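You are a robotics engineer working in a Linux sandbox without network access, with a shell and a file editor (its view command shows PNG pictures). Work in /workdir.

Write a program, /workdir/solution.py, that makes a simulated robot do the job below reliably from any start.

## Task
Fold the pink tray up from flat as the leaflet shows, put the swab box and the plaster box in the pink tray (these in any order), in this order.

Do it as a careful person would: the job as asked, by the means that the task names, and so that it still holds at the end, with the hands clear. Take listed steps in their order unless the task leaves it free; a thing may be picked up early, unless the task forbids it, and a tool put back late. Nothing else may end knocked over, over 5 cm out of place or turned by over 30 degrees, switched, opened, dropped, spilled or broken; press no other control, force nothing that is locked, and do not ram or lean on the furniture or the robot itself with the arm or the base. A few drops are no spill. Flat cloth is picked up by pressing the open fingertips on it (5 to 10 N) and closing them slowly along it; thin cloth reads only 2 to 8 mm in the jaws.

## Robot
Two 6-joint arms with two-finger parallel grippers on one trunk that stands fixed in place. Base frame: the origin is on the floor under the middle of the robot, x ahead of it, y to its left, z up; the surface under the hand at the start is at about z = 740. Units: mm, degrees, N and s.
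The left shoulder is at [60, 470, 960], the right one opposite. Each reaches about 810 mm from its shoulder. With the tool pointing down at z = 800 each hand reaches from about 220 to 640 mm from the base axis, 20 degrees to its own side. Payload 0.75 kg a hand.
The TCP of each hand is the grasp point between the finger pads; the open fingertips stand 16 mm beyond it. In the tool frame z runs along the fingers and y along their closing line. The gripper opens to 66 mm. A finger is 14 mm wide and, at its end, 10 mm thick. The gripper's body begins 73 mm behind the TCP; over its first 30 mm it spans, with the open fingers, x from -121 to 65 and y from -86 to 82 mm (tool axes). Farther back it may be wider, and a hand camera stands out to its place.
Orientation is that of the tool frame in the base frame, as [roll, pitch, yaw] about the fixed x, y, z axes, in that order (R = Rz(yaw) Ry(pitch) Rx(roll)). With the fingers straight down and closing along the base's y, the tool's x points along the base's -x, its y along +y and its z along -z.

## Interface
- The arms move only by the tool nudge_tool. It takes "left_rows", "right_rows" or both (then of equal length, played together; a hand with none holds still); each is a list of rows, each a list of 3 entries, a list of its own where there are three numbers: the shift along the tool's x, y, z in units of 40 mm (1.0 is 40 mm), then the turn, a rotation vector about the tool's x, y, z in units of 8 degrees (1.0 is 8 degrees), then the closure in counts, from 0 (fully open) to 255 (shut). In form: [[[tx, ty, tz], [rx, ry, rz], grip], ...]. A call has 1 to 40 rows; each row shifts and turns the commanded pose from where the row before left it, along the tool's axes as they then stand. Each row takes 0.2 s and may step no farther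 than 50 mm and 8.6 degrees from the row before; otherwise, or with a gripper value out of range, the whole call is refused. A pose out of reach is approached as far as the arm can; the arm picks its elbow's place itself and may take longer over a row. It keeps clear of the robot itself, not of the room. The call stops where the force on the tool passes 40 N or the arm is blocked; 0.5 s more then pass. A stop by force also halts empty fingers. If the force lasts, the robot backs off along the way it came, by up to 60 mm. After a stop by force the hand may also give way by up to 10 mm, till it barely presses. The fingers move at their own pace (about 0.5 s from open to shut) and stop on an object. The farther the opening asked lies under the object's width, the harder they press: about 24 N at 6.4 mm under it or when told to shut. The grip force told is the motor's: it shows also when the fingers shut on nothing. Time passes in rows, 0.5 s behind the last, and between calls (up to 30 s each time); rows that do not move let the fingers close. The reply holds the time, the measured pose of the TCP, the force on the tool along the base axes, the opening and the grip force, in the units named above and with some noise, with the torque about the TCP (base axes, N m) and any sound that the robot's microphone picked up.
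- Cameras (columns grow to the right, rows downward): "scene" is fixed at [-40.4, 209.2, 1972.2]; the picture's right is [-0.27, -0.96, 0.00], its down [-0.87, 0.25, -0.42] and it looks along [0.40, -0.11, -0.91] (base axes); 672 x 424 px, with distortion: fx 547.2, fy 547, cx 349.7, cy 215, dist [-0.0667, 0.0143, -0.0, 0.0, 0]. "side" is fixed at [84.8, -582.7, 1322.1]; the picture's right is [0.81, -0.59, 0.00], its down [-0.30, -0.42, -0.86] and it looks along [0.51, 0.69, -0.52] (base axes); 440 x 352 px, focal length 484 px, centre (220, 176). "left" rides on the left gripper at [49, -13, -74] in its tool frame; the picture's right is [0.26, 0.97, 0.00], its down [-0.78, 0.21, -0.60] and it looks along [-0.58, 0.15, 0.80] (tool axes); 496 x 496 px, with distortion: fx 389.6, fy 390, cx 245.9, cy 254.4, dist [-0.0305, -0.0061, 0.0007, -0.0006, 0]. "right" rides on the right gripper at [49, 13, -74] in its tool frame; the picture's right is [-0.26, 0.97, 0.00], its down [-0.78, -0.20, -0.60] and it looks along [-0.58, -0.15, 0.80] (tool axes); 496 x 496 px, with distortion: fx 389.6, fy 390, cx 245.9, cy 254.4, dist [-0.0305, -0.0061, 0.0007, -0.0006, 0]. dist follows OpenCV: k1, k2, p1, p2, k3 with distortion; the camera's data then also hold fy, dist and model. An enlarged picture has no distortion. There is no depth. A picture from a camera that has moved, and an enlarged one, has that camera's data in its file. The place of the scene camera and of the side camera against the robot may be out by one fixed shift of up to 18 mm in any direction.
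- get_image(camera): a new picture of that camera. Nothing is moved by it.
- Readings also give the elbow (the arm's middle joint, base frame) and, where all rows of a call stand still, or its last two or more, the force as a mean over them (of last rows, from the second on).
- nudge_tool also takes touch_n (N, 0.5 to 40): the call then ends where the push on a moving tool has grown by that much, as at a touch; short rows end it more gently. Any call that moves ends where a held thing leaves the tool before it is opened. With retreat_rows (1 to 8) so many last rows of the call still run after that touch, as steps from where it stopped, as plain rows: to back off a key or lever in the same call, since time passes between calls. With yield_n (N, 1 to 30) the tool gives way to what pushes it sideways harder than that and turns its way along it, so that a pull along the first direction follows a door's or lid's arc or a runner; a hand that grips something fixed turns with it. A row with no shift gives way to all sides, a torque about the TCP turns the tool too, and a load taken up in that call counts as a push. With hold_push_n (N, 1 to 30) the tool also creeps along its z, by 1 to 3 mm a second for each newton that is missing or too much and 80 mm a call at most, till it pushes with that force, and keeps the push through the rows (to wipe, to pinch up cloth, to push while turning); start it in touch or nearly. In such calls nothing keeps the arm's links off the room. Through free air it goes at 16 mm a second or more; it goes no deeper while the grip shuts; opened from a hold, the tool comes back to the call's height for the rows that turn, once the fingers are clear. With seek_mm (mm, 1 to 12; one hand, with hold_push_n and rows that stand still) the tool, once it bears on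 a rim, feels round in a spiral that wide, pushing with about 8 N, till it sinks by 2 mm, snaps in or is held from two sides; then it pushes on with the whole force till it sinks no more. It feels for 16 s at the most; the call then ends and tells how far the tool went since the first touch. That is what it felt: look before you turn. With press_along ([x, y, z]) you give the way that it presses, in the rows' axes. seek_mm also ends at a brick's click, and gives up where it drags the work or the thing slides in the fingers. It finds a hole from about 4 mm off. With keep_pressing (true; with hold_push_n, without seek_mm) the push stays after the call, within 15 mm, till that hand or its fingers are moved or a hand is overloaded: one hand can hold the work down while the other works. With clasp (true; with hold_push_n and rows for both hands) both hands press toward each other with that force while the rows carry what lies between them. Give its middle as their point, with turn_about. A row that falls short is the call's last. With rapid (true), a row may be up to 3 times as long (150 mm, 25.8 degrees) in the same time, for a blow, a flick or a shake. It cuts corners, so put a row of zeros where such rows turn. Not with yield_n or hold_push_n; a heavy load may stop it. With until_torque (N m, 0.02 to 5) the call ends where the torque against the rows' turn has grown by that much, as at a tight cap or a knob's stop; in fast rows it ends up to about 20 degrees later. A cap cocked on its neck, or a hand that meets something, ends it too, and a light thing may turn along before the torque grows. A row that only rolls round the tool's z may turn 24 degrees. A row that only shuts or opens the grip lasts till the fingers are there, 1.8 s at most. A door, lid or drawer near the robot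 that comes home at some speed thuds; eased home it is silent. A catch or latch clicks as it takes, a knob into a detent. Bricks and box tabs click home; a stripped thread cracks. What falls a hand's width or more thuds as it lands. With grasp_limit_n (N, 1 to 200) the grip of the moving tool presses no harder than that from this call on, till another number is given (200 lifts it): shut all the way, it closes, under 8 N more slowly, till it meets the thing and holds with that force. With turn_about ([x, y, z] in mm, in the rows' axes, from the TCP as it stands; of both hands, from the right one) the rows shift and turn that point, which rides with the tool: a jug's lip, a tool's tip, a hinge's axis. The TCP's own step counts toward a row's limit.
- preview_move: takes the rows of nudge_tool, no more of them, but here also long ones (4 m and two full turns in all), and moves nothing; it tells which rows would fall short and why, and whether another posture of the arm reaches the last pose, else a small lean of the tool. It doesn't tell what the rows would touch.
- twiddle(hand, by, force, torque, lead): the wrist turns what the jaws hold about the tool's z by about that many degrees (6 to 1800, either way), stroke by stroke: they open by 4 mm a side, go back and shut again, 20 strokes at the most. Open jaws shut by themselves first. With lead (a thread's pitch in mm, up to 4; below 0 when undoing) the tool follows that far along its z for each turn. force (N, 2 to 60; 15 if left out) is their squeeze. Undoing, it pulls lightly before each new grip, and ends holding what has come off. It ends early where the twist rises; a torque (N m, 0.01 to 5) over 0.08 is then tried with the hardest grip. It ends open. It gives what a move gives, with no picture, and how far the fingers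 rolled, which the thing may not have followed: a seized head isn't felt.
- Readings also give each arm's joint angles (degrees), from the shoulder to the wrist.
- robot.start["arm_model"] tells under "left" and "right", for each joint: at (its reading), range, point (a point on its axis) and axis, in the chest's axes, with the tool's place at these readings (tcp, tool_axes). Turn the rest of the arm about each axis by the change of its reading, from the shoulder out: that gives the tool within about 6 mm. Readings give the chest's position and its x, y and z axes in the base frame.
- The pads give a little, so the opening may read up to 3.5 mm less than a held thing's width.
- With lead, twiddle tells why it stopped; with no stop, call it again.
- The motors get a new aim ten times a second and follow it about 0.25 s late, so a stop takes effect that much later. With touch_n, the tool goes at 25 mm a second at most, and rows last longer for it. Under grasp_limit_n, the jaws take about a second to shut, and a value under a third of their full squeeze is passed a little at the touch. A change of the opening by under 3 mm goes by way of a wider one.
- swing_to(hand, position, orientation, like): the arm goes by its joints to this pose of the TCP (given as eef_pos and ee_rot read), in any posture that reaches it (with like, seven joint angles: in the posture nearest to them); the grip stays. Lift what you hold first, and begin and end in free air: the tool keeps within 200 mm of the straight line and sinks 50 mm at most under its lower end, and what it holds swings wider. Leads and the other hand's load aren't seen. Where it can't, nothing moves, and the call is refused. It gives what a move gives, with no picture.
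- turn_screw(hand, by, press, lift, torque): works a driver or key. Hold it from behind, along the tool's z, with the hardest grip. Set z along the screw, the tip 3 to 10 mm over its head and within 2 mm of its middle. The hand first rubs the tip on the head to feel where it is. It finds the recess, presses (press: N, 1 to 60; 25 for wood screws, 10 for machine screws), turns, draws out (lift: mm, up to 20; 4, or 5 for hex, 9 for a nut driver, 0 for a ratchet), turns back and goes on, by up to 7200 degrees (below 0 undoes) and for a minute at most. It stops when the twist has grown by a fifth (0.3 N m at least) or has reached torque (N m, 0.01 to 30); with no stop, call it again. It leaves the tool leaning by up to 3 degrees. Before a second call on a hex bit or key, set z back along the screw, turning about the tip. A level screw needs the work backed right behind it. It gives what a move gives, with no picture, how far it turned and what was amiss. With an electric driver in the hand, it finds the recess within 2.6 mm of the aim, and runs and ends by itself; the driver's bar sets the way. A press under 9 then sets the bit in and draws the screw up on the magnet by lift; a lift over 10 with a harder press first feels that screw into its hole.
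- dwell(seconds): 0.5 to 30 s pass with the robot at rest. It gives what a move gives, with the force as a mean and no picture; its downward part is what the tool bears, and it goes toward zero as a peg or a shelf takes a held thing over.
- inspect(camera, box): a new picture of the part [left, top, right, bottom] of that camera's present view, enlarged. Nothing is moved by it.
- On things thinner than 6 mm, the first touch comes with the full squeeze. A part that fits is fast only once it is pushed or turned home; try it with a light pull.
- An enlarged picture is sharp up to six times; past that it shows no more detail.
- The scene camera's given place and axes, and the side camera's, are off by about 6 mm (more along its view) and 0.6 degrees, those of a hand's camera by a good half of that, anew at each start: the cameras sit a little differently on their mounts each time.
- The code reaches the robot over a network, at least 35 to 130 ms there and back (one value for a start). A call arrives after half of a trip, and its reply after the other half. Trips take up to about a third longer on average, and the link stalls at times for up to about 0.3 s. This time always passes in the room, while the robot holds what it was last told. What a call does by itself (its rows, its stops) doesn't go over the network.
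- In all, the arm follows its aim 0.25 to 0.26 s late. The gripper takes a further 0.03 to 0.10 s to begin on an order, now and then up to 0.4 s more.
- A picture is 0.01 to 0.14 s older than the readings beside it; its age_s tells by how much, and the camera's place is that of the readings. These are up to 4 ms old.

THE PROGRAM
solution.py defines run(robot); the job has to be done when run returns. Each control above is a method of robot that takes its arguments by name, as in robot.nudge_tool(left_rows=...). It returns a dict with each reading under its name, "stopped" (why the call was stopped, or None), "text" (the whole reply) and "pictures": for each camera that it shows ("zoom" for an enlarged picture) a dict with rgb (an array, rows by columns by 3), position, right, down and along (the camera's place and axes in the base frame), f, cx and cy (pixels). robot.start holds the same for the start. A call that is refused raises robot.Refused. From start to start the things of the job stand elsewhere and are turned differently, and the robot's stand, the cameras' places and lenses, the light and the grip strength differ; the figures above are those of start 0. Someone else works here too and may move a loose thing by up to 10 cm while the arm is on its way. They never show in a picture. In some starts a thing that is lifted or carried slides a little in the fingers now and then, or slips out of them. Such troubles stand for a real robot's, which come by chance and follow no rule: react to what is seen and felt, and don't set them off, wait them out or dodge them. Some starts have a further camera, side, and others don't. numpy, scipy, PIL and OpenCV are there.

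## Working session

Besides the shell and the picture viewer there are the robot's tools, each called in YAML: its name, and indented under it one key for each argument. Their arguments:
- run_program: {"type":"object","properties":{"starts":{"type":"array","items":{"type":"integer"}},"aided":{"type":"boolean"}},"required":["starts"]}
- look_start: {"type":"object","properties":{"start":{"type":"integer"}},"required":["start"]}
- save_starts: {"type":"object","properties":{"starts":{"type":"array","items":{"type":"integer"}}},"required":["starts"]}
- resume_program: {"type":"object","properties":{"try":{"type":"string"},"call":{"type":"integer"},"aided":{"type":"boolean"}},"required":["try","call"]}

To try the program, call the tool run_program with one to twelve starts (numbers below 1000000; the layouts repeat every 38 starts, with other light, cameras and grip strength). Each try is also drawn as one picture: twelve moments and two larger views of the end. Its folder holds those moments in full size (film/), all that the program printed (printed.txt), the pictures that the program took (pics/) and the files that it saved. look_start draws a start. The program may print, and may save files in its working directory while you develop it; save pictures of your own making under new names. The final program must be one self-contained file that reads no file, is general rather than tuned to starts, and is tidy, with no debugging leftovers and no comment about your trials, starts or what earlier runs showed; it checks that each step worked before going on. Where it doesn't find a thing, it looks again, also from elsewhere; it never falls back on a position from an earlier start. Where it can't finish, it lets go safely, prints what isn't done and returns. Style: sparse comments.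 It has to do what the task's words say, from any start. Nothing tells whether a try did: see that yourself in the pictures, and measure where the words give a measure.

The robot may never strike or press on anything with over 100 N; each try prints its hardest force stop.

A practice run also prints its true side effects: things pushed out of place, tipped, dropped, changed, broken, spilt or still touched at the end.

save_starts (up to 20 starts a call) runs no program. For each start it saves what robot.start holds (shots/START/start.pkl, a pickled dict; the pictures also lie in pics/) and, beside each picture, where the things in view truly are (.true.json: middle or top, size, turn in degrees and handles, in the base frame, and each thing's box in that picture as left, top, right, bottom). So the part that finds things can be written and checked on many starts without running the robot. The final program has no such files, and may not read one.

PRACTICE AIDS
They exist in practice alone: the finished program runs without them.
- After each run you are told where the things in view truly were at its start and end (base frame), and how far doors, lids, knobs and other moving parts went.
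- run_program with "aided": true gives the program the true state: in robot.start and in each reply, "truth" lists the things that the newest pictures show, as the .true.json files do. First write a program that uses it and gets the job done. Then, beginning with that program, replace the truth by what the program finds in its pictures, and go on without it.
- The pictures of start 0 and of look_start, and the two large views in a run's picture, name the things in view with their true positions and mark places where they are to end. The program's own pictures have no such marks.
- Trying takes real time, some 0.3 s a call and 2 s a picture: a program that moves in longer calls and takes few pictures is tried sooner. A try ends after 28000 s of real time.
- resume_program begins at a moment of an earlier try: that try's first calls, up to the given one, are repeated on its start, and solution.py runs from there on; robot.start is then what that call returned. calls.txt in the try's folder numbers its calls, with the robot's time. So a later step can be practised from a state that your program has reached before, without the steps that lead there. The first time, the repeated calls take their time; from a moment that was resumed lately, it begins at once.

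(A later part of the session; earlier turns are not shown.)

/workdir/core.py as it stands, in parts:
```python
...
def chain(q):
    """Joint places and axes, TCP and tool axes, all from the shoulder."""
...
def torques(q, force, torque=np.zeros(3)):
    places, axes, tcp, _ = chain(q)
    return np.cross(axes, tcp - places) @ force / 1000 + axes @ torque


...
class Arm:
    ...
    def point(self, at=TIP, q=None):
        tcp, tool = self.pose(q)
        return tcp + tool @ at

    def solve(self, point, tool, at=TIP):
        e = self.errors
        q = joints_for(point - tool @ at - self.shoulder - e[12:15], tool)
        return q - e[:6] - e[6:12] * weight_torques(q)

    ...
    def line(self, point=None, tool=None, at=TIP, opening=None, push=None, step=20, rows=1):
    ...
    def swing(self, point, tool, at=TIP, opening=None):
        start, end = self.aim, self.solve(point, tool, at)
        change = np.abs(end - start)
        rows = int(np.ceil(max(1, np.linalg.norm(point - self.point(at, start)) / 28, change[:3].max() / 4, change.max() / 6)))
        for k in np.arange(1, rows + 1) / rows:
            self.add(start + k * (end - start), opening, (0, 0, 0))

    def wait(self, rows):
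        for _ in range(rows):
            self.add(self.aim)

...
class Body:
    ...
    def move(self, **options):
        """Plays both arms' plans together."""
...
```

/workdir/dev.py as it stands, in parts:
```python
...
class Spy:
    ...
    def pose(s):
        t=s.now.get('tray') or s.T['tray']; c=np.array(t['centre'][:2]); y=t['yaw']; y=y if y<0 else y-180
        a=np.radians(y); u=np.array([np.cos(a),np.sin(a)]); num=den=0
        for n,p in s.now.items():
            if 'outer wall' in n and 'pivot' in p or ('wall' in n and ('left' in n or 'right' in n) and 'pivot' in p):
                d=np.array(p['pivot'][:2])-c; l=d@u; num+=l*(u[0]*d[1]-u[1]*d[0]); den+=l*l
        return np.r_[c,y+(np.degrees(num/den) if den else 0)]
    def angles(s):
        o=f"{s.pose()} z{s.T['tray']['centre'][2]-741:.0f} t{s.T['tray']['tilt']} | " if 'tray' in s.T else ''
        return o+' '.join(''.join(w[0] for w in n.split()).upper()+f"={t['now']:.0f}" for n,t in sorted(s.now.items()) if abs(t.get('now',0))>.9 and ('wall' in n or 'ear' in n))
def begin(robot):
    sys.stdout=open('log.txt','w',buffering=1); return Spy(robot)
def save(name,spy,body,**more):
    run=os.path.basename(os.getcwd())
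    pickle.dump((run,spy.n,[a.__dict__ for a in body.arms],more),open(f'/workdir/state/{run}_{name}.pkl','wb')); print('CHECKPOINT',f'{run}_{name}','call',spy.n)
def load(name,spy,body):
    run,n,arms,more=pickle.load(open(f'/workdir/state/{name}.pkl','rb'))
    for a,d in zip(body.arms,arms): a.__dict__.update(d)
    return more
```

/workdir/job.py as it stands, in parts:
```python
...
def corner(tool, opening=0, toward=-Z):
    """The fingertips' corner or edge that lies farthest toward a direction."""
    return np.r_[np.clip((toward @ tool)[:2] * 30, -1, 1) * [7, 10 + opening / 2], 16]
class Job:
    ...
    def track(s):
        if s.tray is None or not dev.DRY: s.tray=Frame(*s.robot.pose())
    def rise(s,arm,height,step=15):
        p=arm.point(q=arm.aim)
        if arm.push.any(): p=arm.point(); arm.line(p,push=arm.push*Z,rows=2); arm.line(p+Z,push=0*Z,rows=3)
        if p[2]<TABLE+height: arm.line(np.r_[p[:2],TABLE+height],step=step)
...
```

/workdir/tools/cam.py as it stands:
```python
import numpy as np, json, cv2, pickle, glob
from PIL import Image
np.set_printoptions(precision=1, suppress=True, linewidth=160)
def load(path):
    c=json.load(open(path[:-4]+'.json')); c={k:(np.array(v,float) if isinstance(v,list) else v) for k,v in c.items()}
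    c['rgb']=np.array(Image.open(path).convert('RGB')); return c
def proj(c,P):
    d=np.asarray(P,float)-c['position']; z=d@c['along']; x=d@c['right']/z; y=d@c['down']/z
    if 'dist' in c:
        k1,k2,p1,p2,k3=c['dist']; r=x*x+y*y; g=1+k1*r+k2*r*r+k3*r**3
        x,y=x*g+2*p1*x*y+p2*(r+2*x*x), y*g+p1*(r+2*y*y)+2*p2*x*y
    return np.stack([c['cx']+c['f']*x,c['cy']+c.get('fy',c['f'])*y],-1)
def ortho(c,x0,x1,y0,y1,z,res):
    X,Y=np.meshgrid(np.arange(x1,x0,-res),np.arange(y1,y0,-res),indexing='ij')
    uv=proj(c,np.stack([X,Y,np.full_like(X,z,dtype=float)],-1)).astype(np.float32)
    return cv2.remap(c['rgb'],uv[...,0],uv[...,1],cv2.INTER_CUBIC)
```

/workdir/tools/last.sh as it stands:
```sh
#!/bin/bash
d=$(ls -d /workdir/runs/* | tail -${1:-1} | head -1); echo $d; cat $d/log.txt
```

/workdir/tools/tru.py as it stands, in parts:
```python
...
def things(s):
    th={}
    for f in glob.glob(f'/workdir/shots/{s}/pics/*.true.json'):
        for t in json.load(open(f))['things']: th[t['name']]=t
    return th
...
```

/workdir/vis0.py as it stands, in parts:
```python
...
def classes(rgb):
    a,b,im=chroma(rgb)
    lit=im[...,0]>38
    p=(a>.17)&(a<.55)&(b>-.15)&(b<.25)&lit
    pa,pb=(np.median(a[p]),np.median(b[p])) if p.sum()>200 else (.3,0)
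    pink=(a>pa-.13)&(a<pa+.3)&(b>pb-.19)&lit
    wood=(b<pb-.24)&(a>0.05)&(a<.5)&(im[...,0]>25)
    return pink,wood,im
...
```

run_program:
  starts: [0]
  aided: true

```text
start 0: the program ran to its end; ended at 109 s after 62 calls; force stops 1, the hardest at 40 N; side effects: st tray is still touched; picture: runs/020_start0/film.png
truly, at the start (base frame, mm): pink tray middle [391.0, 92.0, 741.0], turned -112.0 degrees; swab box middle [544.0, 10.0, 758.0], turned 144.0 degrees; pink tray inside top [394.0, 90.0, 742.0], turned -112.0 degrees; plaster box middle [542.0, -135.0, 758.0], turned -24.0 degrees; sale burst middle [479.0, 375.0, 812.0], turned -90.0 degrees; pink tray left inner wall middle [454.0, 245.0, 741.0], turned to 0.0 degrees (shut 90.0, open 0.0); pink tray left wall top middle [444.0, 221.0, 741.0], turned to 0.0 degrees (shut 90.0, open 0.0); pink tray left outer wall middle [434.0, 197.0, 741.0], turned to 0.0 degrees (shut 90.0, open 0.0); pink tray left front ear middle [358.0, 230.0, 741.0], turned to 0.0 degrees (shut 90.0, open 0.0); pink tray left back ear middle [511.0, 166.0, 741.0], turned to 0.0 degrees (shut 90.0, open 0.0); figure two tile middle [286.0, 403.0, 776.0], turned -90.0 degrees; pink tray front wall middle [312.0, 124.0, 741.0], turned to 0.0 degrees (shut 90.0, open 0.0); pink tray right inner wall middle [327.0, -62.0, 741.0], turned to 0.0 degrees (shut 90.0, open 0.0); pink tray back wall middle [469.0, 59.0, 741.0], turned to -0.0 degrees (shut 90.0, open 0.0); pink tray right wall top middle [337.0, -38.0, 741.0], turned to 0.0 degrees (shut 90.0, open 0.0); pink tray right outer wall middle [347.0, -14.0, 741.0], turned to 0.0 degrees (shut 90.0, open 0.0)
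truly, at the end (base frame, mm): pink tray middle [323.0, -3.0, 741.0], turned -95.0 degrees; swab box middle [544.0, 10.0, 758.0], turned 144.0 degrees; pink tray inside top [326.0, -3.0, 742.0], turned -95.0 degrees; plaster box middle [542.0, -135.0, 758.0], turned -24.0 degrees; pink tray left outer wall middle [333.0, 112.0, 741.0], turned to 0.4 degrees (shut 90.0, open 0.0); pink tray right outer wall middle [312.0, -117.0, 741.0], turned to 0.7 degrees (shut 90.0, open 0.0); pink tray left wall top middle [335.0, 137.0, 741.0], turned to 0.1 degrees (shut 90.0, open 0.0); pink tray right wall top middle [310.0, -142.0, 742.0], turned to 0.1 degrees (shut 90.0, open 0.0); pink tray left front ear middle [250.0, 119.0, 742.0], turned to 1.0 degrees (shut 90.0, open 0.0); pink tray right front ear middle [230.0, -110.0, 742.0], turned to 1.2 degrees (shut 90.0, open 0.0); pink tray left inner wall middle [337.0, 163.0, 742.0], turned to -0.0 degrees (shut 90.0, open 0.0); pink tray front wall middle [238.0, 5.0, 742.0], turned to 1.3 degrees (shut 90.0, open 0.0); pink tray right inner wall middle [308.0, -168.0, 742.0], turned to -0.0 degrees (shut 90.0, open 0.0); pink tray left back ear middle [415.0, 105.0, 744.0], turned to 0.0 degrees (shut 90.0, open 0.0); pink tray right back ear middle [395.0, -124.0, 744.0], turned to 0.8 degrees (shut 90.0, open 0.0); pink tray back wall middle [407.0, -10.0, 744.0], turned to 7.4 degrees (shut 90.0, open 0.0)
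truly, parts that move: pink tray left inner wall turns from 90 (shut) to 0 (open) degrees: 0 at the start, 0 to 0 on the way, -0 at the end; pink tray left wall top turns from 90 (shut) to 0 (open) degrees: 0 at the start, 0 to 0.2 on the way, 0.1 at the end; pink tray left outer wall turns from 90 (shut) to 0 (open) degrees: 0 at the start, 0 to 0.4 on the way, 0.4 at the end; pink tray left front ear turns from 90 (shut) to 0 (open) degrees: 0 at the start, 0 to 1 on the way, 1 at the end; pink tray left back ear turns from 90 (shut) to 0 (open) degrees: 0 at the start, 0 to 0 on the way, 0 at the end; pink tray front wall turns from 90 (shut) to 0 (open) degrees: 0 at the start, 0 to 1.3 on the way, 1.3 at the end; pink tray right inner wall turns from 90 (shut) to 0 (open) degrees: 0 at the start, 0 to 0.1 on the way, -0 at the end; pink tray back wall turns from 90 (shut) to 0 (open) degrees: -0 at the start, -0 to 17.5 on the way, 7.4 at the end
```

```bash
cd /workdir; tools/last.sh
```

```text
/workdir/runs/020_start0
4 press: l tip[-88.7   5.8   3.3] err[ 0.3 -3.9 -6.4] F[-0.5 -2.2 -3.6] r tip[85.6  1.9  6.7] err[ 1.6 -0.7 -2. ] F[  1.3   0.1 -10.8] [ 390.    92.  -112.4] z0 t0 | 
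5 press: l tip[-88.8   5.8   1.8] err[ 0.2 -3.9 -1.1] F[  1.6   5.4 -14. ] r tip[85.5  2.1  6.5] err[ 1.6 -0.5  0.3] F[ -1.   -0.6 -12.3] [ 390.    92.  -112.4] z0 t0 | 
6 dragged: l tip[-91.    8.5   2.2] err[-5.3  1.8 -0.7] F[ 1.4 -1.6 -5.3] r tip[88.3  5.   6.7] err[ 2.5 -1.6  0.5] F[ 5.1 -3.2 -5.2] [315.    2.  -92.9] z0 t0 | 
8 after drag: [316.   2. -93.] z0 t0 | 
left inl 1269 1720 rms 0.49 off [ 0.4 -0.1 -0.1 -1.6 -1.5 -2.3] sag [0.0, -0.03, 0.07, 0.18, 0.13, 0.0] bp [-5.1  1.6  0.1] mp [-3.3 -2.6  5.3] touch [-0.5  0.1]
right inl 1201 1665 rms 0.48 off [ 1.   0.   0.4 -2.2  2.2 -0.8] sag [0.0, -0.04, 0.03, 0.18, 0.21, 0.0] bp [11.4  0.   1.5] mp [-6.4  1.7  3.4] touch [-0.1 -0.2]
CHECKPOINT 020_start0_cal call 39
40 held: l tip[-41.9 -40.    5.8] err[-1.  -0.1 -0. ] F[ -4.5  -2.6 -13.6] r tip[ 49.5 128.3  12.9] err[ 1.1 -1.4 -2.3] F[ 0.9 -0.1 -1.3] [316.    2.  -93.1] z0 t0 | 
41 down: r tip[ 48.9 127.7   4.6] err[0.5 2.  1.4] F[ -0.4  -0.1 -13.9] [316.    2.  -93.1] z0 t0 | 
42 preload: r tip[ 50.1 121.5   5.1] err[1.7 3.6 1.9] F[  5.6 -10.4  -5.7] l tip[-42.  -40.2   5.5] err[-1.2 -0.2 -0.3] F[ -2.5  -1.2 -15.6] [316.    2.  -93.1] z0 t0 | 
43 lift 5: r tip[ 48.9 115.7   5. ] err[ 0.6 -2.1 -2.3] F[-1.8 -3.4  2.7] [315.    2.  -93.1] z0 t0 | 
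44 lift 10: r tip[ 50.7 113.5   6.3] err[ 2.4 -3.6 -5.1] F[ 1.8 -6.   2.5] [314.   2. -94.] z0 t0 | BW=2
45 lift 20: r tip[ 51.8 112.5  12.7] err[ 3.5 -2.6 -6.6] F[ 3.4 -8.   3.1] [314.    1.  -94.3] z0 t0 | BW=9
46 lift 30: r tip[ 52.7 109.7  19.3] err[ 4.4 -1.8 -7.5] F[ 2.9 -7.7  4.1] [313.    1.  -94.7] z0 t0 | BW=18
47 lift 45: r tip[46.  96.  32.8] err[-2.3 -8.1 -3.8] F[ 3.6 -3.1  2. ] [313.    1.  -94.8] z0 t0 | BW=7
48 lift 60: r tip[48.9 88.2 41.8] err[ 0.5 -6.1 -2.2] F[ 4.2 -3.6  1.8] [313.    1.  -94.8] z0 t0 | BW=7
49 fold 75: r tip[45.9 80.1 46.5] err[-2.4 -2.6  1. ] F[ 4.9 -2.9  1.1] [313.    1.  -94.8] z0 t0 | BW=7
50 fold 90: r tip[46.7 69.7 43.9] err[-1.7 -1.8  0.5] F[ 4.5 -4.3  2. ] [313.    1.  -94.8] z0 t0 | BW=7
51 fold 105: r tip[46.8 59.6 38.7] err[-1.5 -2.5 -0.2] F[ 4.3 -3.3  1.6] [313.    1.  -94.8] z0 t0 | BW=7
52 fold 120: r tip[48.3 50.7 33.8] err[-0.1 -2.7 -1.7] F[ 4.2 -2.7  1.9] [313.    1.  -94.8] z0 t0 | BW=7
53 fold 135: r tip[48.4 42.6 28.4] err[ 0.  -3.2 -1.6] F[ 2.1 -0.1 -0.9] [313.    1.  -94.8] z0 t0 | BW=7
54 fold 150: r tip[49.2 37.8 21.1] err[ 0.9 -2.1 -1.5] F[ 1.  -1.3 -2.1] [313.    1.  -94.8] z0 t0 | BW=7
56 free: r tip[48.9 53.9 72.5] err[ 0.5 -0.8 -0.7] F[-0.7 -0.4  2.7] [313.    1.  -94.8] z0 t0 | BW=7
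58 parked: [313.    0.  -94.7] z0 t0 | 
60 press: l tip[-68.1 -13.4   6.4] err[-1.8 -0.9 -3.3] F[-3.2 -1.6 -5. ] r tip[ 68.6 -15.2   6.9] err[ 3.3 -1.1 -4. ] F[ 2.7 -1.8 -3.6] [313.    0.  -94.8] z0 t0 | BW=7
61 press: l tip[-68.1 -13.1   5.4] err[-1.8 -0.6 -0.6] F[  1.8   0.5 -10.2] r tip[ 68.7 -15.2   5. ] err[ 3.4 -1.  -1.5] F[ -3.8   2.  -14.3] [313.    0.  -94.8] z0 t0 | BW=7
TEXT 62 stops so far: 1, the hardest at 40 N / stopped in row 4 (right hand): the force on the tool passed its limit at 40 N (the readings are from after the stop); the commanded pose is now the measured one stopped in row 4 (right hand): the force on the tool passed its limit at 40 N (the readings are from after the stop); the commanded pose is now the measured one
TROUBLE a move was cut short (stopped in row 4 (right hand): the force on the tool passed its limit at 40 N (the readings are from after the stop); the commanded pose is now the measured one)
```

```bash
cd /workdir; cat > solution.py <<'E'
import sys; sys.path.insert(0,'/workdir')
import dev
from job import *
def run(robot):
    robot=dev.begin(robot); J=Job(robot); m=dev.load('020_start0_cal',robot,J.body); J.pic0=m['pic0']; J.track(); L,R=J.arms; T=J.tray
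    try:
      for P,z in((T(0,0,0),1.6),(T(230,60,0),0)):
        tool=T.tool(-90,20,-8); at=corner(tool); rad=P-R.shoulder; rad[2]=0; rad/=np.linalg.norm(rad); tan=np.cross(Z,rad)
        R.swing(P+70*Z,tool,at,0); J.move()
        for h,N in((20,0),(z,12)):
            R.line(P+h*Z,at=at,step=5); R.line(push=-N*Z,rows=2); J.move(); print('--- height',h,robot.angles())
            for t,r in((10,0),(20,0),(10,0),(0,0),(0,-10),(0,-20),(0,-16),(0,-12),(0,-9)):
                R.line(P+h*Z+t*tan+r*rad,at=at,step=2); J.move(); d=R.point(at)-P; f=-R.force; m=robot.pose()[:2]-T.pose[:2]
                print(t,r,'pos t %.1f r %.1f z %.1f'%(d@tan,d@rad,d[2]),'F t %.1f r %.1f z %.1f'%(f@tan,f@rad,f[2]),'tray t %.0f r %.0f'%(m@tan[:2],m@rad[:2]))
        J.rise(R,70); J.move()
    except Trouble as e: print('TROUBLE',e)
E
```

```text
(no output)
```

resume_program:
  try: "020_start0"
  call: 39
  aided: true

```text
start 0: the program ran to its end; ended at 139 s after 43 calls; force stops 1, the hardest at 41 N; side effects: none; picture: runs/021_start0/film.png
truly, at the start (base frame, mm): pink tray middle [391.0, 92.0, 741.0], turned -112.0 degrees; swab box middle [544.0, 10.0, 758.0], turned 144.0 degrees; pink tray inside top [394.0, 90.0, 742.0], turned -112.0 degrees; plaster box middle [542.0, -135.0, 758.0], turned -24.0 degrees; sale burst middle [479.0, 375.0, 812.0], turned -90.0 degrees; pink tray left inner wall middle [454.0, 245.0, 741.0], turned to 0.0 degrees (shut 90.0, open 0.0); pink tray left wall top middle [444.0, 221.0, 741.0], turned to 0.0 degrees (shut 90.0, open 0.0); pink tray left outer wall middle [434.0, 197.0, 741.0], turned to 0.0 degrees (shut 90.0, open 0.0); pink tray left front ear middle [358.0, 230.0, 741.0], turned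 to 0.0 degrees (shut 90.0, open 0.0); pink tray left back ear middle [511.0, 166.0, 741.0], turned to 0.0 degrees (shut 90.0, open 0.0); figure two tile middle [286.0, 403.0, 776.0], turned -90.0 degrees; pink tray front wall middle [312.0, 124.0, 741.0], turned to 0.0 degrees (shut 90.0, open 0.0); pink tray right inner wall middle [327.0, -62.0, 741.0], turned to 0.0 degrees (shut 90.0, open 0.0); pink tray back wall middle [469.0, 59.0, 741.0], turned to -0.0 degrees (shut 90.0, open 0.0); pink tray right wall top middle [337.0, -38.0, 741.0], turned to 0.0 degrees (shut 90.0, open 0.0); pink tray right outer wall middle [347.0, -14.0, 741.0], turned to 0.0 degrees (shut 90.0, open 0.0)
truly, at the end (base frame, mm): pink tray middle [312.0, -8.0, 741.0], turned -93.0 degrees; swab box middle [544.0, 10.0, 758.0], turned 144.0 degrees; pink tray inside top [316.0, -8.0, 742.0], turned -93.0 degrees; plaster box middle [542.0, -135.0, 758.0], turned -24.0 degrees; pink tray right inner wall middle [303.0, -173.0, 741.0], turned to -0.0 degrees (shut 90.0, open 0.0); pink tray right wall top middle [304.0, -148.0, 741.0], turned to 0.0 degrees (shut 90.0, open 0.0); pink tray right back ear middle [388.0, -127.0, 741.0], turned to 0.0 degrees (shut 90.0, open 0.0); pink tray right outer wall middle [305.0, -122.0, 741.0], turned to 0.1 degrees (shut 90.0, open 0.0); black travel pack middle [427.0, -370.0, 776.0], turned 94.0 degrees; figure two tile middle [286.0, 403.0, 776.0], turned -90.0 degrees; pink tray right front ear middle [222.0, -118.0, 741.0], turned to 0.0 degrees (shut 90.0, open 0.0); sale burst middle [479.0, 375.0, 812.0], turned -90.0 degrees; figure seven tile middle [286.0, 470.0, 776.0], turned -90.0 degrees; white travel pack middle [532.0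, -370.0, 776.0], turned -87.0 degrees; yellow lane ticket middle [287.0, -452.0, 766.0], turned -90.0 degrees; pink tray back wall middle [396.0, -12.0, 741.0], turned to 0.1 degrees (shut 90.0, open 0.0)
truly, parts that move: pink tray left inner wall turns from 90 (shut) to 0 (open) degrees: 0 at the start, 0 to 0 on the way, 0 at the end; pink tray left wall top turns from 90 (shut) to 0 (open) degrees: 0 at the start, 0 to 0.1 on the way, 0.1 at the end; pink tray left outer wall turns from 90 (shut) to 0 (open) degrees: 0 at the start, 0 to 0.1 on the way, 0.1 at the end; pink tray left front ear turns from 90 (shut) to 0 (open) degrees: 0 at the start, 0 to 0 on the way, 0 at the end; pink tray left back ear turns from 90 (shut) to 0 (open) degrees: 0 at the start, 0 to 0 on the way, 0 at the end; pink tray front wall turns from 90 (shut) to 0 (open) degrees: 0 at the start, 0 to 0.3 on the way, 0.3 at the end; pink tray right inner wall turns from 90 (shut) to 0 (open) degrees: 0 at the start, 0 to 0 on the way, -0 at the end; pink tray back wall turns from 90 (shut) to 0 (open) degrees: -0 at the start, -0 to 0.1 on the way, 0.1 at the end
```

```bash
cd /workdir; tools/last.sh
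```

```text
/workdir/runs/021_start0
--- height 20 [315.    2.  -92.9] z0 t0 | 
10 0 pos t 7.8 r -3.2 z 16.2 F t 0.2 r 1.2 z -1.2 tray t 0 r 0
20 0 pos t 19.4 r -0.1 z 18.9 F t 0.5 r 5.4 z -0.6 tray t 0 r 0
10 0 pos t 10.2 r 2.1 z 19.3 F t -1.0 r -2.7 z -0.5 tray t 0 r 0
0 0 pos t -0.7 r 0.7 z 18.1 F t -0.5 r -3.6 z -0.2 tray t 0 r 0
0 -10 pos t -0.4 r -10.2 z 16.9 F t 0.4 r -5.6 z 1.7 tray t 0 r 0
0 -20 pos t -0.5 r -20.5 z 19.9 F t -0.5 r -6.1 z 2.2 tray t 0 r 0
0 -16 pos t -0.9 r -16.7 z 22.2 F t 0.5 r 5.5 z -1.7 tray t 0 r 0
0 -12 pos t -0.6 r -13.3 z 19.9 F t -0.3 r 4.3 z -2.0 tray t 0 r 0
0 -9 pos t -0.4 r -10.3 z 20.0 F t 0.0 r 4.9 z -0.7 tray t 0 r 0
--- height 1.6 [315.   1. -93.] z0 t0 | 
10 0 pos t -1.0 r -0.9 z 1.5 F t 5.4 r -1.2 z -11.4 tray t -0 r -1
20 0 pos t 9.0 r -0.2 z 1.5 F t 5.9 r 3.6 z -12.2 tray t 8 r 0
10 0 pos t 9.4 r -0.4 z 1.5 F t 1.0 r -4.2 z -9.3 tray t 9 r 1
0 0 pos t 9.3 r -0.6 z 1.5 F t -3.0 r -4.6 z -8.5 tray t 9 r 1
0 -10 pos t 2.0 r -10.1 z 2.2 F t -0.8 r -7.0 z -3.5 tray t 1 r -9
0 -20 pos t 0.3 r -20.7 z 2.3 F t -0.2 r -6.1 z -4.5 tray t -0 r -19
0 -16 pos t -0.0 r -21.1 z 1.2 F t -0.6 r 13.7 z -18.4 tray t -0 r -19
0 -12 pos t -0.1 r -17.3 z 1.2 F t 0.1 r 15.9 z -19.2 tray t -0 r -16
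0 -9 pos t -0.0 r -14.3 z 1.2 F t -0.8 r 15.7 z -18.8 tray t -1 r -12
--- height 20 [312.   -8.  -93.1] z0 t0 | 
10 0 pos t 11.3 r -1.5 z 16.9 F t 1.1 r -1.1 z -0.2 tray t -6 r -9
20 0 pos t 21.2 r -2.7 z 16.7 F t 0.4 r -2.9 z 2.6 tray t -6 r -9
10 0 pos t 12.1 r -1.9 z 17.1 F t -1.4 r -0.3 z 1.6 tray t -6 r -9
0 0 pos t 1.9 r -0.6 z 18.4 F t -0.7 r 2.7 z -0.8 tray t -6 r -9
0 -10 pos t -0.6 r -6.8 z 23.2 F t -0.6 r -3.9 z 2.2 tray t -6 r -9
0 -20 pos t -0.3 r -17.3 z 22.7 F t 0.1 r -3.1 z 2.3 tray t -6 r -9
0 -16 pos t -0.5 r -16.1 z 20.3 F t -0.5 r 3.3 z -2.1 tray t -6 r -9
0 -12 pos t 0.7 r -11.9 z 19.9 F t -0.2 r 2.9 z -1.0 tray t -6 r -9
0 -9 pos t 0.8 r -9.3 z 19.5 F t -0.7 r 3.3 z -1.0 tray t -6 r -9
--- height 0 [312.   -8.  -93.1] z0 t0 | 
10 0 pos t 1.4 r -0.9 z 0.7 F t 8.2 r 2.8 z -16.5 tray t -6 r -9
20 0 pos t 5.0 r -0.2 z 1.1 F t 13.3 r -0.4 z -11.9 tray t -6 r -9
10 0 pos t 12.8 r -2.0 z 1.1 F t -0.8 r -1.9 z -4.4 tray t -6 r -9
0 0 pos t 12.5 r -2.0 z 0.9 F t -9.6 r 2.8 z -13.1 tray t -6 r -9
0 -10 pos t 0.8 r -9.1 z 1.2 F t -2.1 r -6.7 z -0.4 tray t -6 r -9
0 -20 pos t -1.8 r -18.0 z 1.5 F t -0.6 r -7.3 z -2.5 tray t -6 r -9
0 -16 pos t -1.5 r -18.2 z 0.5 F t 3.1 r 10.4 z -19.1 tray t -6 r -9
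0 -12 pos t -1.5 r -18.0 z 0.6 F t 5.8 r 22.0 z -29.2 tray t -6 r -9
TEXT 43 stops so far: 1, the hardest at 41 N / stopped in row 2 (right hand): the force on the tool passed its limit at 41 N (the readings are from after the stop); the commanded pose is now the measured one stopped in row 2 (right hand): the force on the tool passed its limit at 41 N (the readings are from after the stop); the commanded pose is now the measured one
TROUBLE a move was cut short (stopped in row 2 (right hand): the force on the tool passed its limit at 41 N (the readings are from after the stop); the commanded pose is now the measured one)
```

```bash
cd /workdir; cat >> dev.py <<'E'
def watch():
    import core
    old=core.Arm.learn; f=open('joints.pkl','wb')
    def learn(s,cut):
        if not cut: pickle.dump((s.name,s.command,s.slack,s.play,s.q,core.torques(s.q,s.force,s.torque),s.aim,s.push),f); f.flush()
        old(s,cut)
    core.Arm.learn=learn
E
sed -i "s/    sys.stdout=open('log.txt','w',buffering=1); return Spy(robot)/    sys.stdout=open('log.txt','w',buffering=1); watch(); return Spy(robot)/" dev.py
cat > solution.py <<'E'
import sys; sys.path.insert(0,'/workdir')
import dev
from job import *
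def run(robot):
    robot=dev.begin(robot); J=Job(robot); m=dev.load('020_start0_cal',robot,J.body); J.pic0=m['pic0']; J.track(); L,R=J.arms; T=J.tray
    log=[]
    for a,P,tool in((R,T(230,60,0),T.tool(-90,20,-8)),(R,T(215,-20,0),T.tool(170,5,8)),(L,T(-215,0,0),T.tool(-90,-10,0))):
      try:
        at=corner(tool); rad=P-a.shoulder; rad[2]=0; rad/=np.linalg.norm(rad); tan=np.cross(Z,rad)
        a.swing(P+70*Z,tool,at,0); a.line(P,at=at,step=5); J.move(); a.line(push=-18*Z,rows=4); J.move(); old=a.learn; a.learn=lambda c:None
        for t,r,n in [(t,0,18) for t in(4,8,12,16,20,12,4,-4,-12,-16,-20,-12,0)]+[(0,r,18) for r in(3,6,9,3,-3,-6,-9,0)]+[(0,0,n) for n in(8,14,20,26,20,14,8)]:
            a.line(push=t*tan+r*rad-n*Z,rows=2); a.wait(2); J.move(); log.append((a.name,a.command,a.slack,a.q,torques(a.q,a.force,a.torque)))
        del a.learn; J.rise(a,70); J.move()
      except Trouble as e: print('TROUBLE',e)
    import pickle; pickle.dump(log,open('k.pkl','wb'))
E
```

```text
(no output)
```

resume_program:
  try: "020_start0"
  call: 39
  aided: true

```text
start 0: the program ran to its end; ended at 214 s after 93 calls; force stops 0; side effects: none; picture: runs/022_start0/film.png
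truly, at the start (base frame, mm): pink tray middle [391.0, 92.0, 741.0], turned -112.0 degrees; swab box middle [544.0, 10.0, 758.0], turned 144.0 degrees; pink tray inside top [394.0, 90.0, 742.0], turned -112.0 degrees; plaster box middle [542.0, -135.0, 758.0], turned -24.0 degrees; sale burst middle [479.0, 375.0, 812.0], turned -90.0 degrees; pink tray left inner wall middle [454.0, 245.0, 741.0], turned to 0.0 degrees (shut 90.0, open 0.0); pink tray left wall top middle [444.0, 221.0, 741.0], turned to 0.0 degrees (shut 90.0, open 0.0); pink tray left outer wall middle [434.0, 197.0, 741.0], turned to 0.0 degrees (shut 90.0, open 0.0); pink tray left front ear middle [358.0, 230.0, 741.0], turned to 0.0 degrees (shut 90.0, open 0.0); pink tray left back ear middle [511.0, 166.0, 741.0], turned to 0.0 degrees (shut 90.0, open 0.0); figure two tile middle [286.0, 403.0, 776.0], turned -90.0 degrees; pink tray front wall middle [312.0, 124.0, 741.0], turned to 0.0 degrees (shut 90.0, open 0.0); pink tray right inner wall middle [327.0, -62.0, 741.0], turned to 0.0 degrees (shut 90.0, open 0.0); pink tray back wall middle [469.0, 59.0, 741.0], turned to -0.0 degrees (shut 90.0, open 0.0); pink tray right wall top middle [337.0, -38.0, 741.0], turned to 0.0 degrees (shut 90.0, open 0.0); pink tray right outer wall middle [347.0, -14.0, 741.0], turned to 0.0 degrees (shut 90.0, open 0.0)
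truly, at the end (base frame, mm): pink tray middle [315.0, 2.0, 741.0], turned -93.0 degrees; swab box middle [544.0, 10.0, 758.0], turned 144.0 degrees; pink tray inside top [319.0, 2.0, 742.0], turned -93.0 degrees; plaster box middle [542.0, -135.0, 758.0], turned -24.0 degrees; pink tray left inner wall middle [324.0, 167.0, 741.0], turned to 0.0 degrees (shut 90.0, open 0.0); pink tray right inner wall middle [307.0, -164.0, 741.0], turned to 0.0 degrees (shut 90.0, open 0.0); pink tray left wall top middle [323.0, 142.0, 741.0], turned to 0.1 degrees (shut 90.0, open 0.0); pink tray right wall top middle [308.0, -138.0, 741.0], turned to 0.0 degrees (shut 90.0, open 0.0); pink tray left outer wall middle [321.0, 116.0, 741.0], turned to -0.0 degrees (shut 90.0, open 0.0); pink tray right outer wall middle [310.0, -113.0, 741.0], turned to -0.0 degrees (shut 90.0, open 0.0); pink tray right front ear middle [227.0, -109.0, 741.0], turned to 0.0 degrees (shut 90.0, open 0.0); pink tray left back ear middle [404.0, 112.0, 741.0], turned to 0.0 degrees (shut 90.0, open 0.0); pink tray left front ear middle [238.0, 121.0, 741.0], turned to 0.0 degrees (shut 90.0, open 0.0); pink tray right back ear middle [393.0, -117.0, 741.0], turned to 0.0 degrees (shut 90.0, open 0.0); figure two tile middle [286.0, 403.0, 776.0], turned -90.0 degrees; sale burst middle [479.0, 375.0, 812.0], turned -90.0 degrees
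truly, parts that move: pink tray left inner wall turns from 90 (shut) to 0 (open) degrees: 0 at the start, 0 to 0 on the way, 0 at the end; pink tray left wall top turns from 90 (shut) to 0 (open) degrees: 0 at the start, 0 to 0.1 on the way, 0.1 at the end; pink tray left outer wall turns from 90 (shut) to 0 (open) degrees: 0 at the start, 0 to 0 on the way, -0 at the end; pink tray left front ear turns from 90 (shut) to 0 (open) degrees: 0 at the start, 0 to 0 on the way, 0 at the end; pink tray left back ear turns from 90 (shut) to 0 (open) degrees: 0 at the start, 0 to 0 on the way, 0 at the end; pink tray front wall turns from 90 (shut) to 0 (open) degrees: 0 at the start, 0 to 0 on the way, 0 at the end; pink tray right inner wall turns from 90 (shut) to 0 (open) degrees: 0 at the start, 0 to 0 on the way, 0 at the end; pink tray back wall turns from 90 (shut) to 0 (open) degrees: -0 at the start, -0 to -0 on the way, 0 at the end
```

```bash
cd /workdir; tools/last.sh; python - <<'E'
import pickle,glob,numpy as np
np.set_printoptions(precision=2,suppress=True,linewidth=170)
log=pickle.load(open(sorted(glob.glob('runs/*/k.pkl'))[-1],'rb'))
for l in log[:13]: print((l[3]-l[1]),l[4],l[2].round(0))
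for i in range(0,len(log),28):
    g=log[i:i+28]; C=np.array([l[1] for l in g]); Q=np.array([l[3] for l in g]); T=np.array([l[4] for l in g])
    for j in range(6):
        best=[]
        for p in np.arange(0,1.3,.02):
            s=C[0,j]; ce=[]
            for c in C[:,j]: s=np.clip(s,c-p,c+p); ce.append(s)
            e=(Q[:,j]-ce)[1:]; M=np.c_[T[1:,j],np.ones(len(e))]; k=np.linalg.lstsq(M,e,rcond=None)[0]; best.append((np.std(M@k-e),p,*k))
        b=min(best); print(g[0][0],j,'rms %.3f play %.2f deg/Nm %.3f const %.2f'%b,'K %.0f'%(57.3/b[2]),'tau sd %.2f'%T[:,j].std())
E
```

```text
/workdir/runs/022_start0
[-0.2  -2.09 -0.93  1.53 -0.54 -1.05] [-0.8  -7.75 -5.7   0.39 -1.2   0.  ] [ 1.  1.  1. -0.  1. -1.]
[-0.46 -2.09 -0.98  1.67 -0.6  -1.23] [-1.54 -7.57 -6.04  0.32 -1.51 -0.03] [ 1.  1.  1.  0.  1. -1.]
[-0.67 -2.11 -1.    1.56 -0.77 -1.25] [-1.82 -7.58 -6.25  0.25 -1.75 -0.1 ] [ 1.  1.  1.  1.  1. -1.]
[-0.95 -2.1  -1.05  1.45 -0.81 -1.22] [-2.21 -8.22 -8.01  0.42 -2.45 -0.05] [ 1.  1.  1.  1.  1. -1.]
[-1.23 -2.11 -1.07  1.94 -0.9  -1.9 ] [-3.08 -7.32 -7.54  0.24 -2.77 -0.13] [ 1.  1.  1.  1.  1. -1.]
[-0.36 -1.9  -0.83 -0.07 -0.08  0.45] [-0.37 -5.89 -5.21  0.47 -1.1   0.09] [-1.  1.  0. -0. -1. -1.]
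[ 0.06 -1.65 -0.41  1.19  0.14 -0.91] [-0.07 -4.44 -1.94  0.1  -0.11 -0.03] [-1.  1. -0. -1. -1. -1.]
[ 0.56 -1.39 -0.24 -0.53  0.56  1.3 ] [ 1.88 -3.2  -1.58  0.35  0.66  0.08] [-1.  0. -1. -1. -1. -1.]
[ 0.84 -1.09 -0.13  1.03  0.81 -0.54] [ 2.16 -2.25 -0.27  0.24  1.2   0.06] [-1.  0. -1. -1. -1. -1.]
[ 1.02 -0.92 -0.1   0.8   0.73 -0.29] [ 2.59 -2.05 -0.03  0.28  1.42  0.1 ] [-1. -0. -1. -1. -1. -1.]
[ 1.21 -0.78 -0.1   0.22  0.85  0.39] [ 3.1  -1.96  0.26  0.35  1.6   0.15] [-1. -0. -1. -1. -1. -1.]
[ 0.24 -0.94 -0.39  1.53  0.12 -1.23] [ 0.61 -2.15 -1.99  0.23 -0.15  0.02] [ 1. -0. -0.  0.  1. -1.]
[-0.27 -1.28 -0.88  0.52 -0.54  0.07] [-1.13 -4.78 -5.61  0.37 -1.58  0.01] [ 1.  0.  1.  1.  1. -1.]
right 0 rms 0.117 play 1.28 deg/Nm 0.028 const -0.12 K 2040 tau sd 1.33
right 1 rms 0.238 play 0.00 deg/Nm 0.281 const -0.07 K 204 tau sd 3.14
right 2 rms 0.112 play 0.02 deg/Nm 0.159 const -0.03 K 360 tau sd 3.40
right 3 rms 0.845 play 0.00 deg/Nm 0.873 const 0.67 K 66 tau sd 0.22
right 4 rms 0.102 play 0.14 deg/Nm 0.336 const 0.15 K 171 tau sd 1.12
right 5 rms 0.745 play 0.02 deg/Nm 8.941 const -0.54 K 6 tau sd 0.06
right 0 rms 0.110 play 0.00 deg/Nm 0.343 const -0.03 K 167 tau sd 1.36
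right 1 rms 0.253 play 0.00 deg/Nm 0.256 const -0.18 K 224 tau sd 3.36
right 2 rms 0.114 play 0.00 deg/Nm 0.158 const -0.02 K 362 tau sd 3.41
right 3 rms 0.124 play 0.04 deg/Nm 0.931 const -0.03 K 62 tau sd 0.38
right 4 rms 0.111 play 0.14 deg/Nm 0.281 const -0.00 K 204 tau sd 1.23
right 5 rms 0.174 play 0.02 deg/Nm 2.193 const 0.04 K 26 tau sd 0.06
left 0 rms 0.091 play 0.00 deg/Nm 0.323 const 0.08 K 177 tau sd 1.72
left 1 rms 0.257 play 0.00 deg/Nm 0.261 const -0.17 K 220 tau sd 3.48
left 2 rms 0.092 play 0.98 deg/Nm -0.017 const -0.70 K -3372 tau sd 3.08
left 3 rms 0.163 play 0.02 deg/Nm 0.891 const -0.32 K 64 tau sd 0.49
left 4 rms 0.127 play 0.10 deg/Nm 0.285 const 0.01 K 201 tau sd 1.18
left 5 rms 0.153 play 0.02 deg/Nm 1.178 const 0.22 K 49 tau sd 0.05
```

```bash
cd /workdir; python - <<'E'
import pickle,glob,numpy as np
from core import *
np.set_printoptions(precision=2,suppress=True,linewidth=170)
log=pickle.load(open(sorted(glob.glob('runs/*/k.pkl'))[-1],'rb'))
seq=[(t,0,18) for t in(4,8,12,16,20,12,4,-4,-12,-16,-20,-12,0)]+[(0,r,18) for r in(3,6,9,3,-3,-6,-9,0)]+[(0,0,n) for n in(8,14,20,26,20,14,8)]
for s,l in zip(seq,log[28:56]):
    pl,ax,tcp,_=chain(l[3]); J=np.vstack([np.cross(ax,tcp-pl).T/1000,ax.T]); W=np.linalg.solve(J.T,l[4])
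    print(s,'q',l[3][:3],'c',l[1][:3],'e',(l[3]-l[1])[:3],'tau',l[4][:3],'sl',l[2][:3].round(1),'Fz %.1f'%W[2])
E
```

```text
(4, 0, 18) q [ 45.57  24.89 122.63] c [ 45.83  26.9  123.51] e [-0.26 -2.01 -0.88] tau [-1.31 -7.34 -5.13] sl [1. 1. 1.] Fz 18.5
(8, 0, 18) q [ 45.43  24.9  122.62] c [ 46.03  26.9  123.54] e [-0.6  -2.   -0.91] tau [-1.73 -7.5  -5.73] sl [1. 1. 1.] Fz 18.1
(12, 0, 18) q [ 45.39  24.9  122.6 ] c [ 46.23  26.9  123.56] e [-0.84 -2.   -0.96] tau [-1.69 -6.61 -5.71] sl [1. 1. 1.] Fz 14.5
(16, 0, 18) q [ 45.4   24.91 122.59] c [ 46.43  26.91 123.58] e [-1.03 -2.   -1.  ] tau [-2.49 -6.92 -6.83] sl [1. 1. 1.] Fz 14.0
(20, 0, 18) q [ 45.48  24.88 122.62] c [ 46.63  26.91 123.61] e [-1.15 -2.03 -0.98] tau [-3.47 -6.83 -6.34] sl [1. 1. 1.] Fz 14.5
(12, 0, 18) q [ 45.47  24.9  122.57] c [ 46.06  26.73 123.4 ] e [-0.59 -1.82 -0.83] tau [-1.76 -5.5  -4.53] sl [-1.   0.8  0.6] Fz 12.7
(4, 0, 18) q [ 45.45  24.9  122.58] c [ 45.66  26.54 123.19] e [-0.21 -1.65 -0.6 ] tau [-0.55 -4.45 -2.17] sl [-1.   0.7  0.2] Fz 12.7
(-4, 0, 18) q [ 45.47  24.87 122.62] c [ 45.26  26.36 122.98] e [ 0.21 -1.49 -0.36] tau [ 0.86 -4.74 -2.05] sl [-1.   0.5 -0.2] Fz 14.2
(-12, 0, 18) q [ 45.54  24.87 122.59] c [ 44.86  26.18 122.77] e [ 0.68 -1.31 -0.18] tau [ 1.74 -3.62 -0.59] sl [-1.   0.3 -0.6] Fz 12.6
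(-16, 0, 18) q [ 45.51  24.86 122.61] c [ 44.66  26.07 122.67] e [ 0.85 -1.21 -0.06] tau [ 2.76 -3.    0.17] sl [-1.   0.2 -0.8] Fz 11.3
(-20, 0, 18) q [ 45.48  24.9  122.6 ] c [ 44.46  25.96 122.57] e [ 1.02 -1.05  0.03] tau [ 3.12 -1.8   0.92] sl [-1.   0.1 -1. ] Fz 8.1
(-12, 0, 18) q [ 45.43  24.91 122.59] c [ 45.04  26.06 122.8 ] e [ 0.39 -1.16 -0.21] tau [ 1.   -3.17 -1.59] sl [ 1.   0.2 -0.5] Fz 9.2
(0, 0, 18) q [ 45.35  24.96 122.49] c [ 45.63  26.24 123.14] e [-0.29 -1.28 -0.65] tau [-0.64 -2.93 -2.53] sl [1.  0.4 0.1] Fz 6.2
(0, 3, 18) q [ 45.38  24.93 122.46] c [ 45.62  25.32 122.41] e [-0.25 -0.39  0.05] tau [0.15 0.32 1.27] sl [ 0.9 -0.4 -1. ] Fz 0.9
(0, 6, 18) q [ 45.49  24.83 122.34] c [ 45.61  24.66 122.16] e [-0.12  0.17  0.18] tau [-0.06  0.53  0.51] sl [ 0.9 -1.  -1. ] Fz -0.9
(0, 9, 18) q [ 45.5   24.86 122.15] c [ 45.6   24.57 121.9 ] e [-0.11  0.29  0.24] tau [-0.15  0.64  0.94] sl [ 0.8 -1.  -1. ] Fz -0.8
(0, 3, 18) q [ 45.6   24.95 122.54] c [ 45.62  26.3  123.27] e [-0.03 -1.35 -0.73] tau [-0.22 -3.35 -3.81] sl [0.9 0.5 1. ] Fz 5.7
(0, -3, 18) q [ 45.64  24.98 122.57] c [ 45.64  26.91 123.79] e [ 0.   -1.93 -1.22] tau [-0.48 -6.86 -7.02] sl [1. 1. 1.] Fz 13.0
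(0, -6, 18) q [ 45.64  25.   122.56] c [ 45.65  26.99 124.04] e [-0.   -1.99 -1.48] tau [-0.32 -8.7  -9.33] sl [1. 1. 1.] Fz 16.3
(0, -9, 18) q [ 45.66  24.95 122.66] c [ 45.65  27.06 124.3 ] e [ 0.   -2.11 -1.64] tau [ -0.61  -8.25 -10.13] sl [1. 1. 1.] Fz 13.3
(0, 0, 18) q [ 45.63  24.81 122.66] c [ 45.62  24.79 122.69] e [ 0.01  0.02 -0.03] tau [ 0.28 -0.01  0.39] sl [ 0.8 -1.  -1. ] Fz 0.6
(0, 0, 8) q [ 45.52  24.77 122.62] c [ 45.62  24.34 122.37] e [-0.1   0.43  0.24] tau [-0.12  0.83  0.97] sl [ 0.8 -1.  -1. ] Fz -1.6
(0, 0, 14) q [ 45.5   24.88 122.72] c [ 45.62  26.64 123.37] e [-0.12 -1.75 -0.65] tau [-0.04 -6.1  -4.43] sl [0.8 1.  0.9] Fz 15.4
(0, 0, 20) q [ 45.54  24.84 122.79] c [ 45.62  26.9  123.6 ] e [-0.08 -2.06 -0.82] tau [-0.07 -8.3  -6.13] sl [0.8 1.  1. ] Fz 20.6
(0, 0, 26) q [ 45.56  24.85 122.8 ] c [ 45.62  27.17 123.79] e [-0.06 -2.32 -0.99] tau [-0.28 -9.73 -6.89] sl [0.8 1.  1. ] Fz 24.5
(0, 0, 20) q [ 45.68  24.71 122.81] c [ 45.62  24.87 122.82] e [ 0.06 -0.16 -0.01] tau [ 0.33 -1.07 -0.99] sl [ 0.8 -1.  -0.9] Fz 2.0
(0, 0, 14) q [ 45.64  24.71 122.77] c [ 45.62  24.59 122.57] e [0.02 0.12 0.2 ] tau [0.16 0.62 0.33] sl [ 0.8 -1.  -1. ] Fz -1.7
(0, 0, 8) q [ 45.61  24.65 122.7 ] c [ 45.62  24.32 122.39] e [-0.01  0.33  0.32] tau [-0.05  0.99  1.39] sl [ 0.8 -1.  -1. ] Fz -1.5
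```

```bash
cd /workdir; cat > tools/etau.py <<'E'
import pickle,glob,numpy as np,sys
sys.path.insert(0,'/workdir')
from core import *
np.set_printoptions(precision=2,suppress=True,linewidth=190)
D={}
for l in pickle.load(open('runs/022_start0/k.pkl','rb')): D.setdefault(('022',l[0]),[]).append((l[3]-l[1],l[4]))
rec,LL,RL=pickle.load(open('runs/016_start9/rec.pkl','rb'))
for h,log in(('left',LL),('right',RL)):
    for c,q,dq,lean,F,T in log: D.setdefault(('016',h),[]).append((q-c,torques(q,F,T)))
for k,v in D.items():
    E=np.array([x[0] for x in v]); T=np.array([x[1] for x in v])
    for j in range(6):
        best=[]
        for dz in np.arange(0,1.3,.03):
            for c in np.arange(-.5,.5,.04):
                e=E[:,j]-c; x=e-np.clip(e,-dz,dz); M=np.c_[x,np.clip(e,-dz,dz)]; kk=np.linalg.lstsq(M,T[:,j],rcond=None)[0]; best.append((np.std(M@kk-T[:,j]),dz,c,*kk))
        print(k,j,'rms %.2f dz %.2f c %.2f Nm/deg outside %.2f inside %.2f'%min(best),'sd %.2f'%T[:,j].std())
E
python tools/etau.py
```

```text
('022', 'right') 0 rms 0.34 dz 0.03 c -0.06 Nm/deg outside 2.75 inside 0.79 sd 1.35
('022', 'right') 1 rms 0.58 dz 1.11 c 0.06 Nm/deg outside 5.25 inside 1.91 sd 3.25
('022', 'right') 2 rms 0.64 dz 0.03 c 0.06 Nm/deg outside 6.17 inside -10.78 sd 3.41
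('022', 'right') 3 rms 0.25 dz 0.75 c -0.22 Nm/deg outside -0.03 inside 0.54 sd 0.32
('022', 'right') 4 rms 0.37 dz 0.81 c 0.14 Nm/deg outside 3.34 inside 2.19 sd 1.18
('022', 'right') 5 rms 0.06 dz 0.15 c 0.10 Nm/deg outside -0.00 inside 0.27 sd 0.07
('022', 'left') 0 rms 0.26 dz 0.03 c 0.06 Nm/deg outside 3.24 inside -2.16 sd 1.72
('022', 'left') 1 rms 0.58 dz 1.20 c -0.10 Nm/deg outside 7.22 inside 1.45 sd 3.48
('022', 'left') 2 rms 0.60 dz 0.09 c 0.06 Nm/deg outside 6.53 inside -0.60 sd 3.08
('022', 'left') 3 rms 0.15 dz 1.26 c -0.30 Nm/deg outside 23.55 inside 0.93 sd 0.49
('022', 'left') 4 rms 0.35 dz 0.48 c 0.10 Nm/deg outside 3.53 inside 2.01 sd 1.18
('022', 'left') 5 rms 0.05 dz 0.30 c 0.26 Nm/deg outside 0.79 inside 0.08 sd 0.05
('016', 'left') 0 rms 0.45 dz 0.03 c 0.30 Nm/deg outside 1.90 inside -20.48 sd 0.54
('016', 'left') 1 rms 1.84 dz 0.60 c 0.30 Nm/deg outside 4.94 inside -2.76 sd 2.10
('016', 'left') 2 rms 0.58 dz 0.30 c 0.14 Nm/deg outside 4.00 inside -0.29 sd 1.49
('016', 'left') 3 rms 0.16 dz 0.39 c -0.10 Nm/deg outside -0.25 inside 0.27 sd 0.18
('016', 'left') 4 rms 0.82 dz 0.45 c -0.06 Nm/deg outside 1.70 inside -0.93 sd 0.87
('016', 'left') 5 rms 0.04 dz 0.03 c 0.10 Nm/deg outside -0.03 inside 0.41 sd 0.04
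('016', 'right') 0 rms 0.37 dz 0.15 c 0.10 Nm/deg outside 1.59 inside 0.54 sd 0.43
('016', 'right') 1 rms 1.54 dz 0.48 c 0.22 Nm/deg outside 4.75 inside -2.61 sd 2.86
('016', 'right') 2 rms 0.69 dz 0.03 c -0.22 Nm/deg outside 3.06 inside -8.75 sd 1.38
('016', 'right') 3 rms 0.16 dz 0.87 c -0.14 Nm/deg outside -3.01 inside 0.13 sd 0.18
('016', 'right') 4 rms 0.67 dz 0.06 c -0.10 Nm/deg outside 1.49 inside -7.08 sd 0.73
('016', 'right') 5 rms 0.04 dz 0.87 c 0.34 Nm/deg outside 0.35 inside -0.02 sd 0.04
```

```bash
cd /workdir
python - <<'E'
import sys,pickle; sys.path[:0]=['tools']
from cam import *; from tru import *; import vis0
ims=[]
for s in range(38):
    c=load(f'shots/{s}/pics/000_scene.png'); o=ortho(c,120,720,-420,480,740,3); p,w,_=vis0.classes(o)
    col=(w|p)[:,110:200].mean(1); x=720-3*np.nonzero(col>.5)[0].max(); th=things(s)
    print(s,x,th.get('sale burst',{}).get('centre',[0])[0],end=' | ')
    if s in(1,5,9,11,16,22,28,30,31,33,36,37): ims.append((255*(o/255.)**.65).astype(np.uint8))
Image.fromarray(np.vstack([np.hstack(ims[i:i+4]) for i in(0,4,8)])).save('view/a.png')
E
```

```text
0 195 479.0 | 1 204 480.0 | 2 195 480.0 | 3 186 0 | 4 183 480.0 | 5 261 0 | 6 189 480.0 | 7 204 480.0 | 8 228 480.0 | 9 222 480.0 | 10 207 0 | 11 207 480.0 | 12 219 480.0 | 13 216 480.0 | 14 219 479.0 | 15 207 0 | 16 243 0 | 17 201 0 | 18 207 479.0 | 19 204 480.0 | 20 201 480.0 | 21 198 480.0 | 22 267 530.0 | 23 198 479.0 | 24 210 0 | 25 195 479.0 | 26 180 479.0 | 27 210 480.0 | 28 246 0 | 29 207 480.0 | 30 198 480.0 | Traceback (most recent call last):
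  File "<stdin>", line 6, in <module>
    return umr_maximum(a, axis, None, out, keepdims, initial, where)
ValueError: zero-size array to reduction operation maximum which has no identity
```

View /workdir/view/a.png

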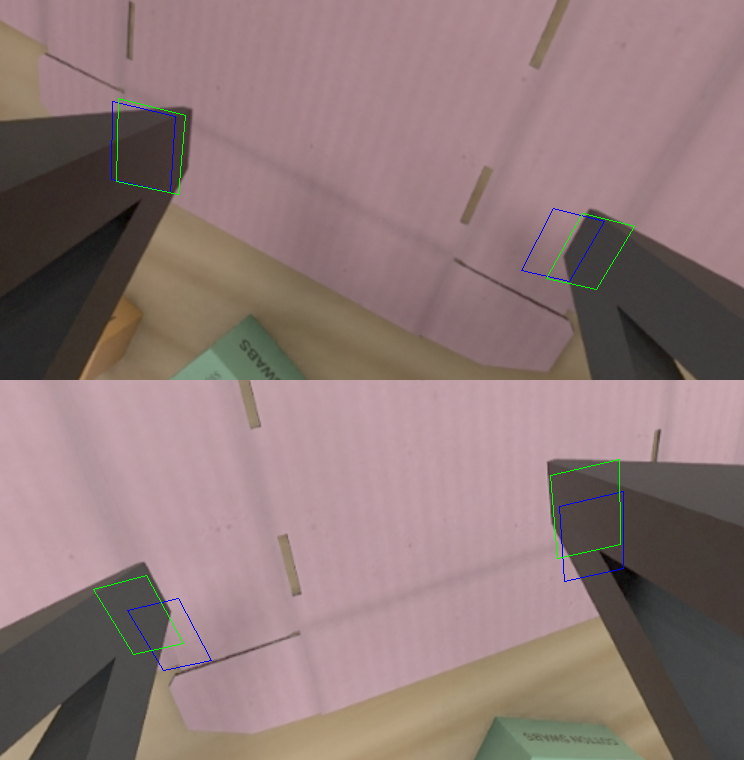

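```bash
cd /workdir; python - <<'E'
import sys,pickle; sys.path[:0]=['tools']
from cam import *; from tru import *; import vis0
ims=[]
for s in (1,5,9,11,16,22,28,30,31,33,36,37):
    c=load(f'shots/{s}/pics/000_scene.png'); o=ortho(c,120,720,-420,480,740,2.5)
    ims.append((255*(o/255.)**.65).astype(np.uint8))
Image.fromarray(np.vstack([np.hstack(ims[i:i+4]) for i in(0,4,8)])).save('view/a.png')
E
```

```text
(no output)
```

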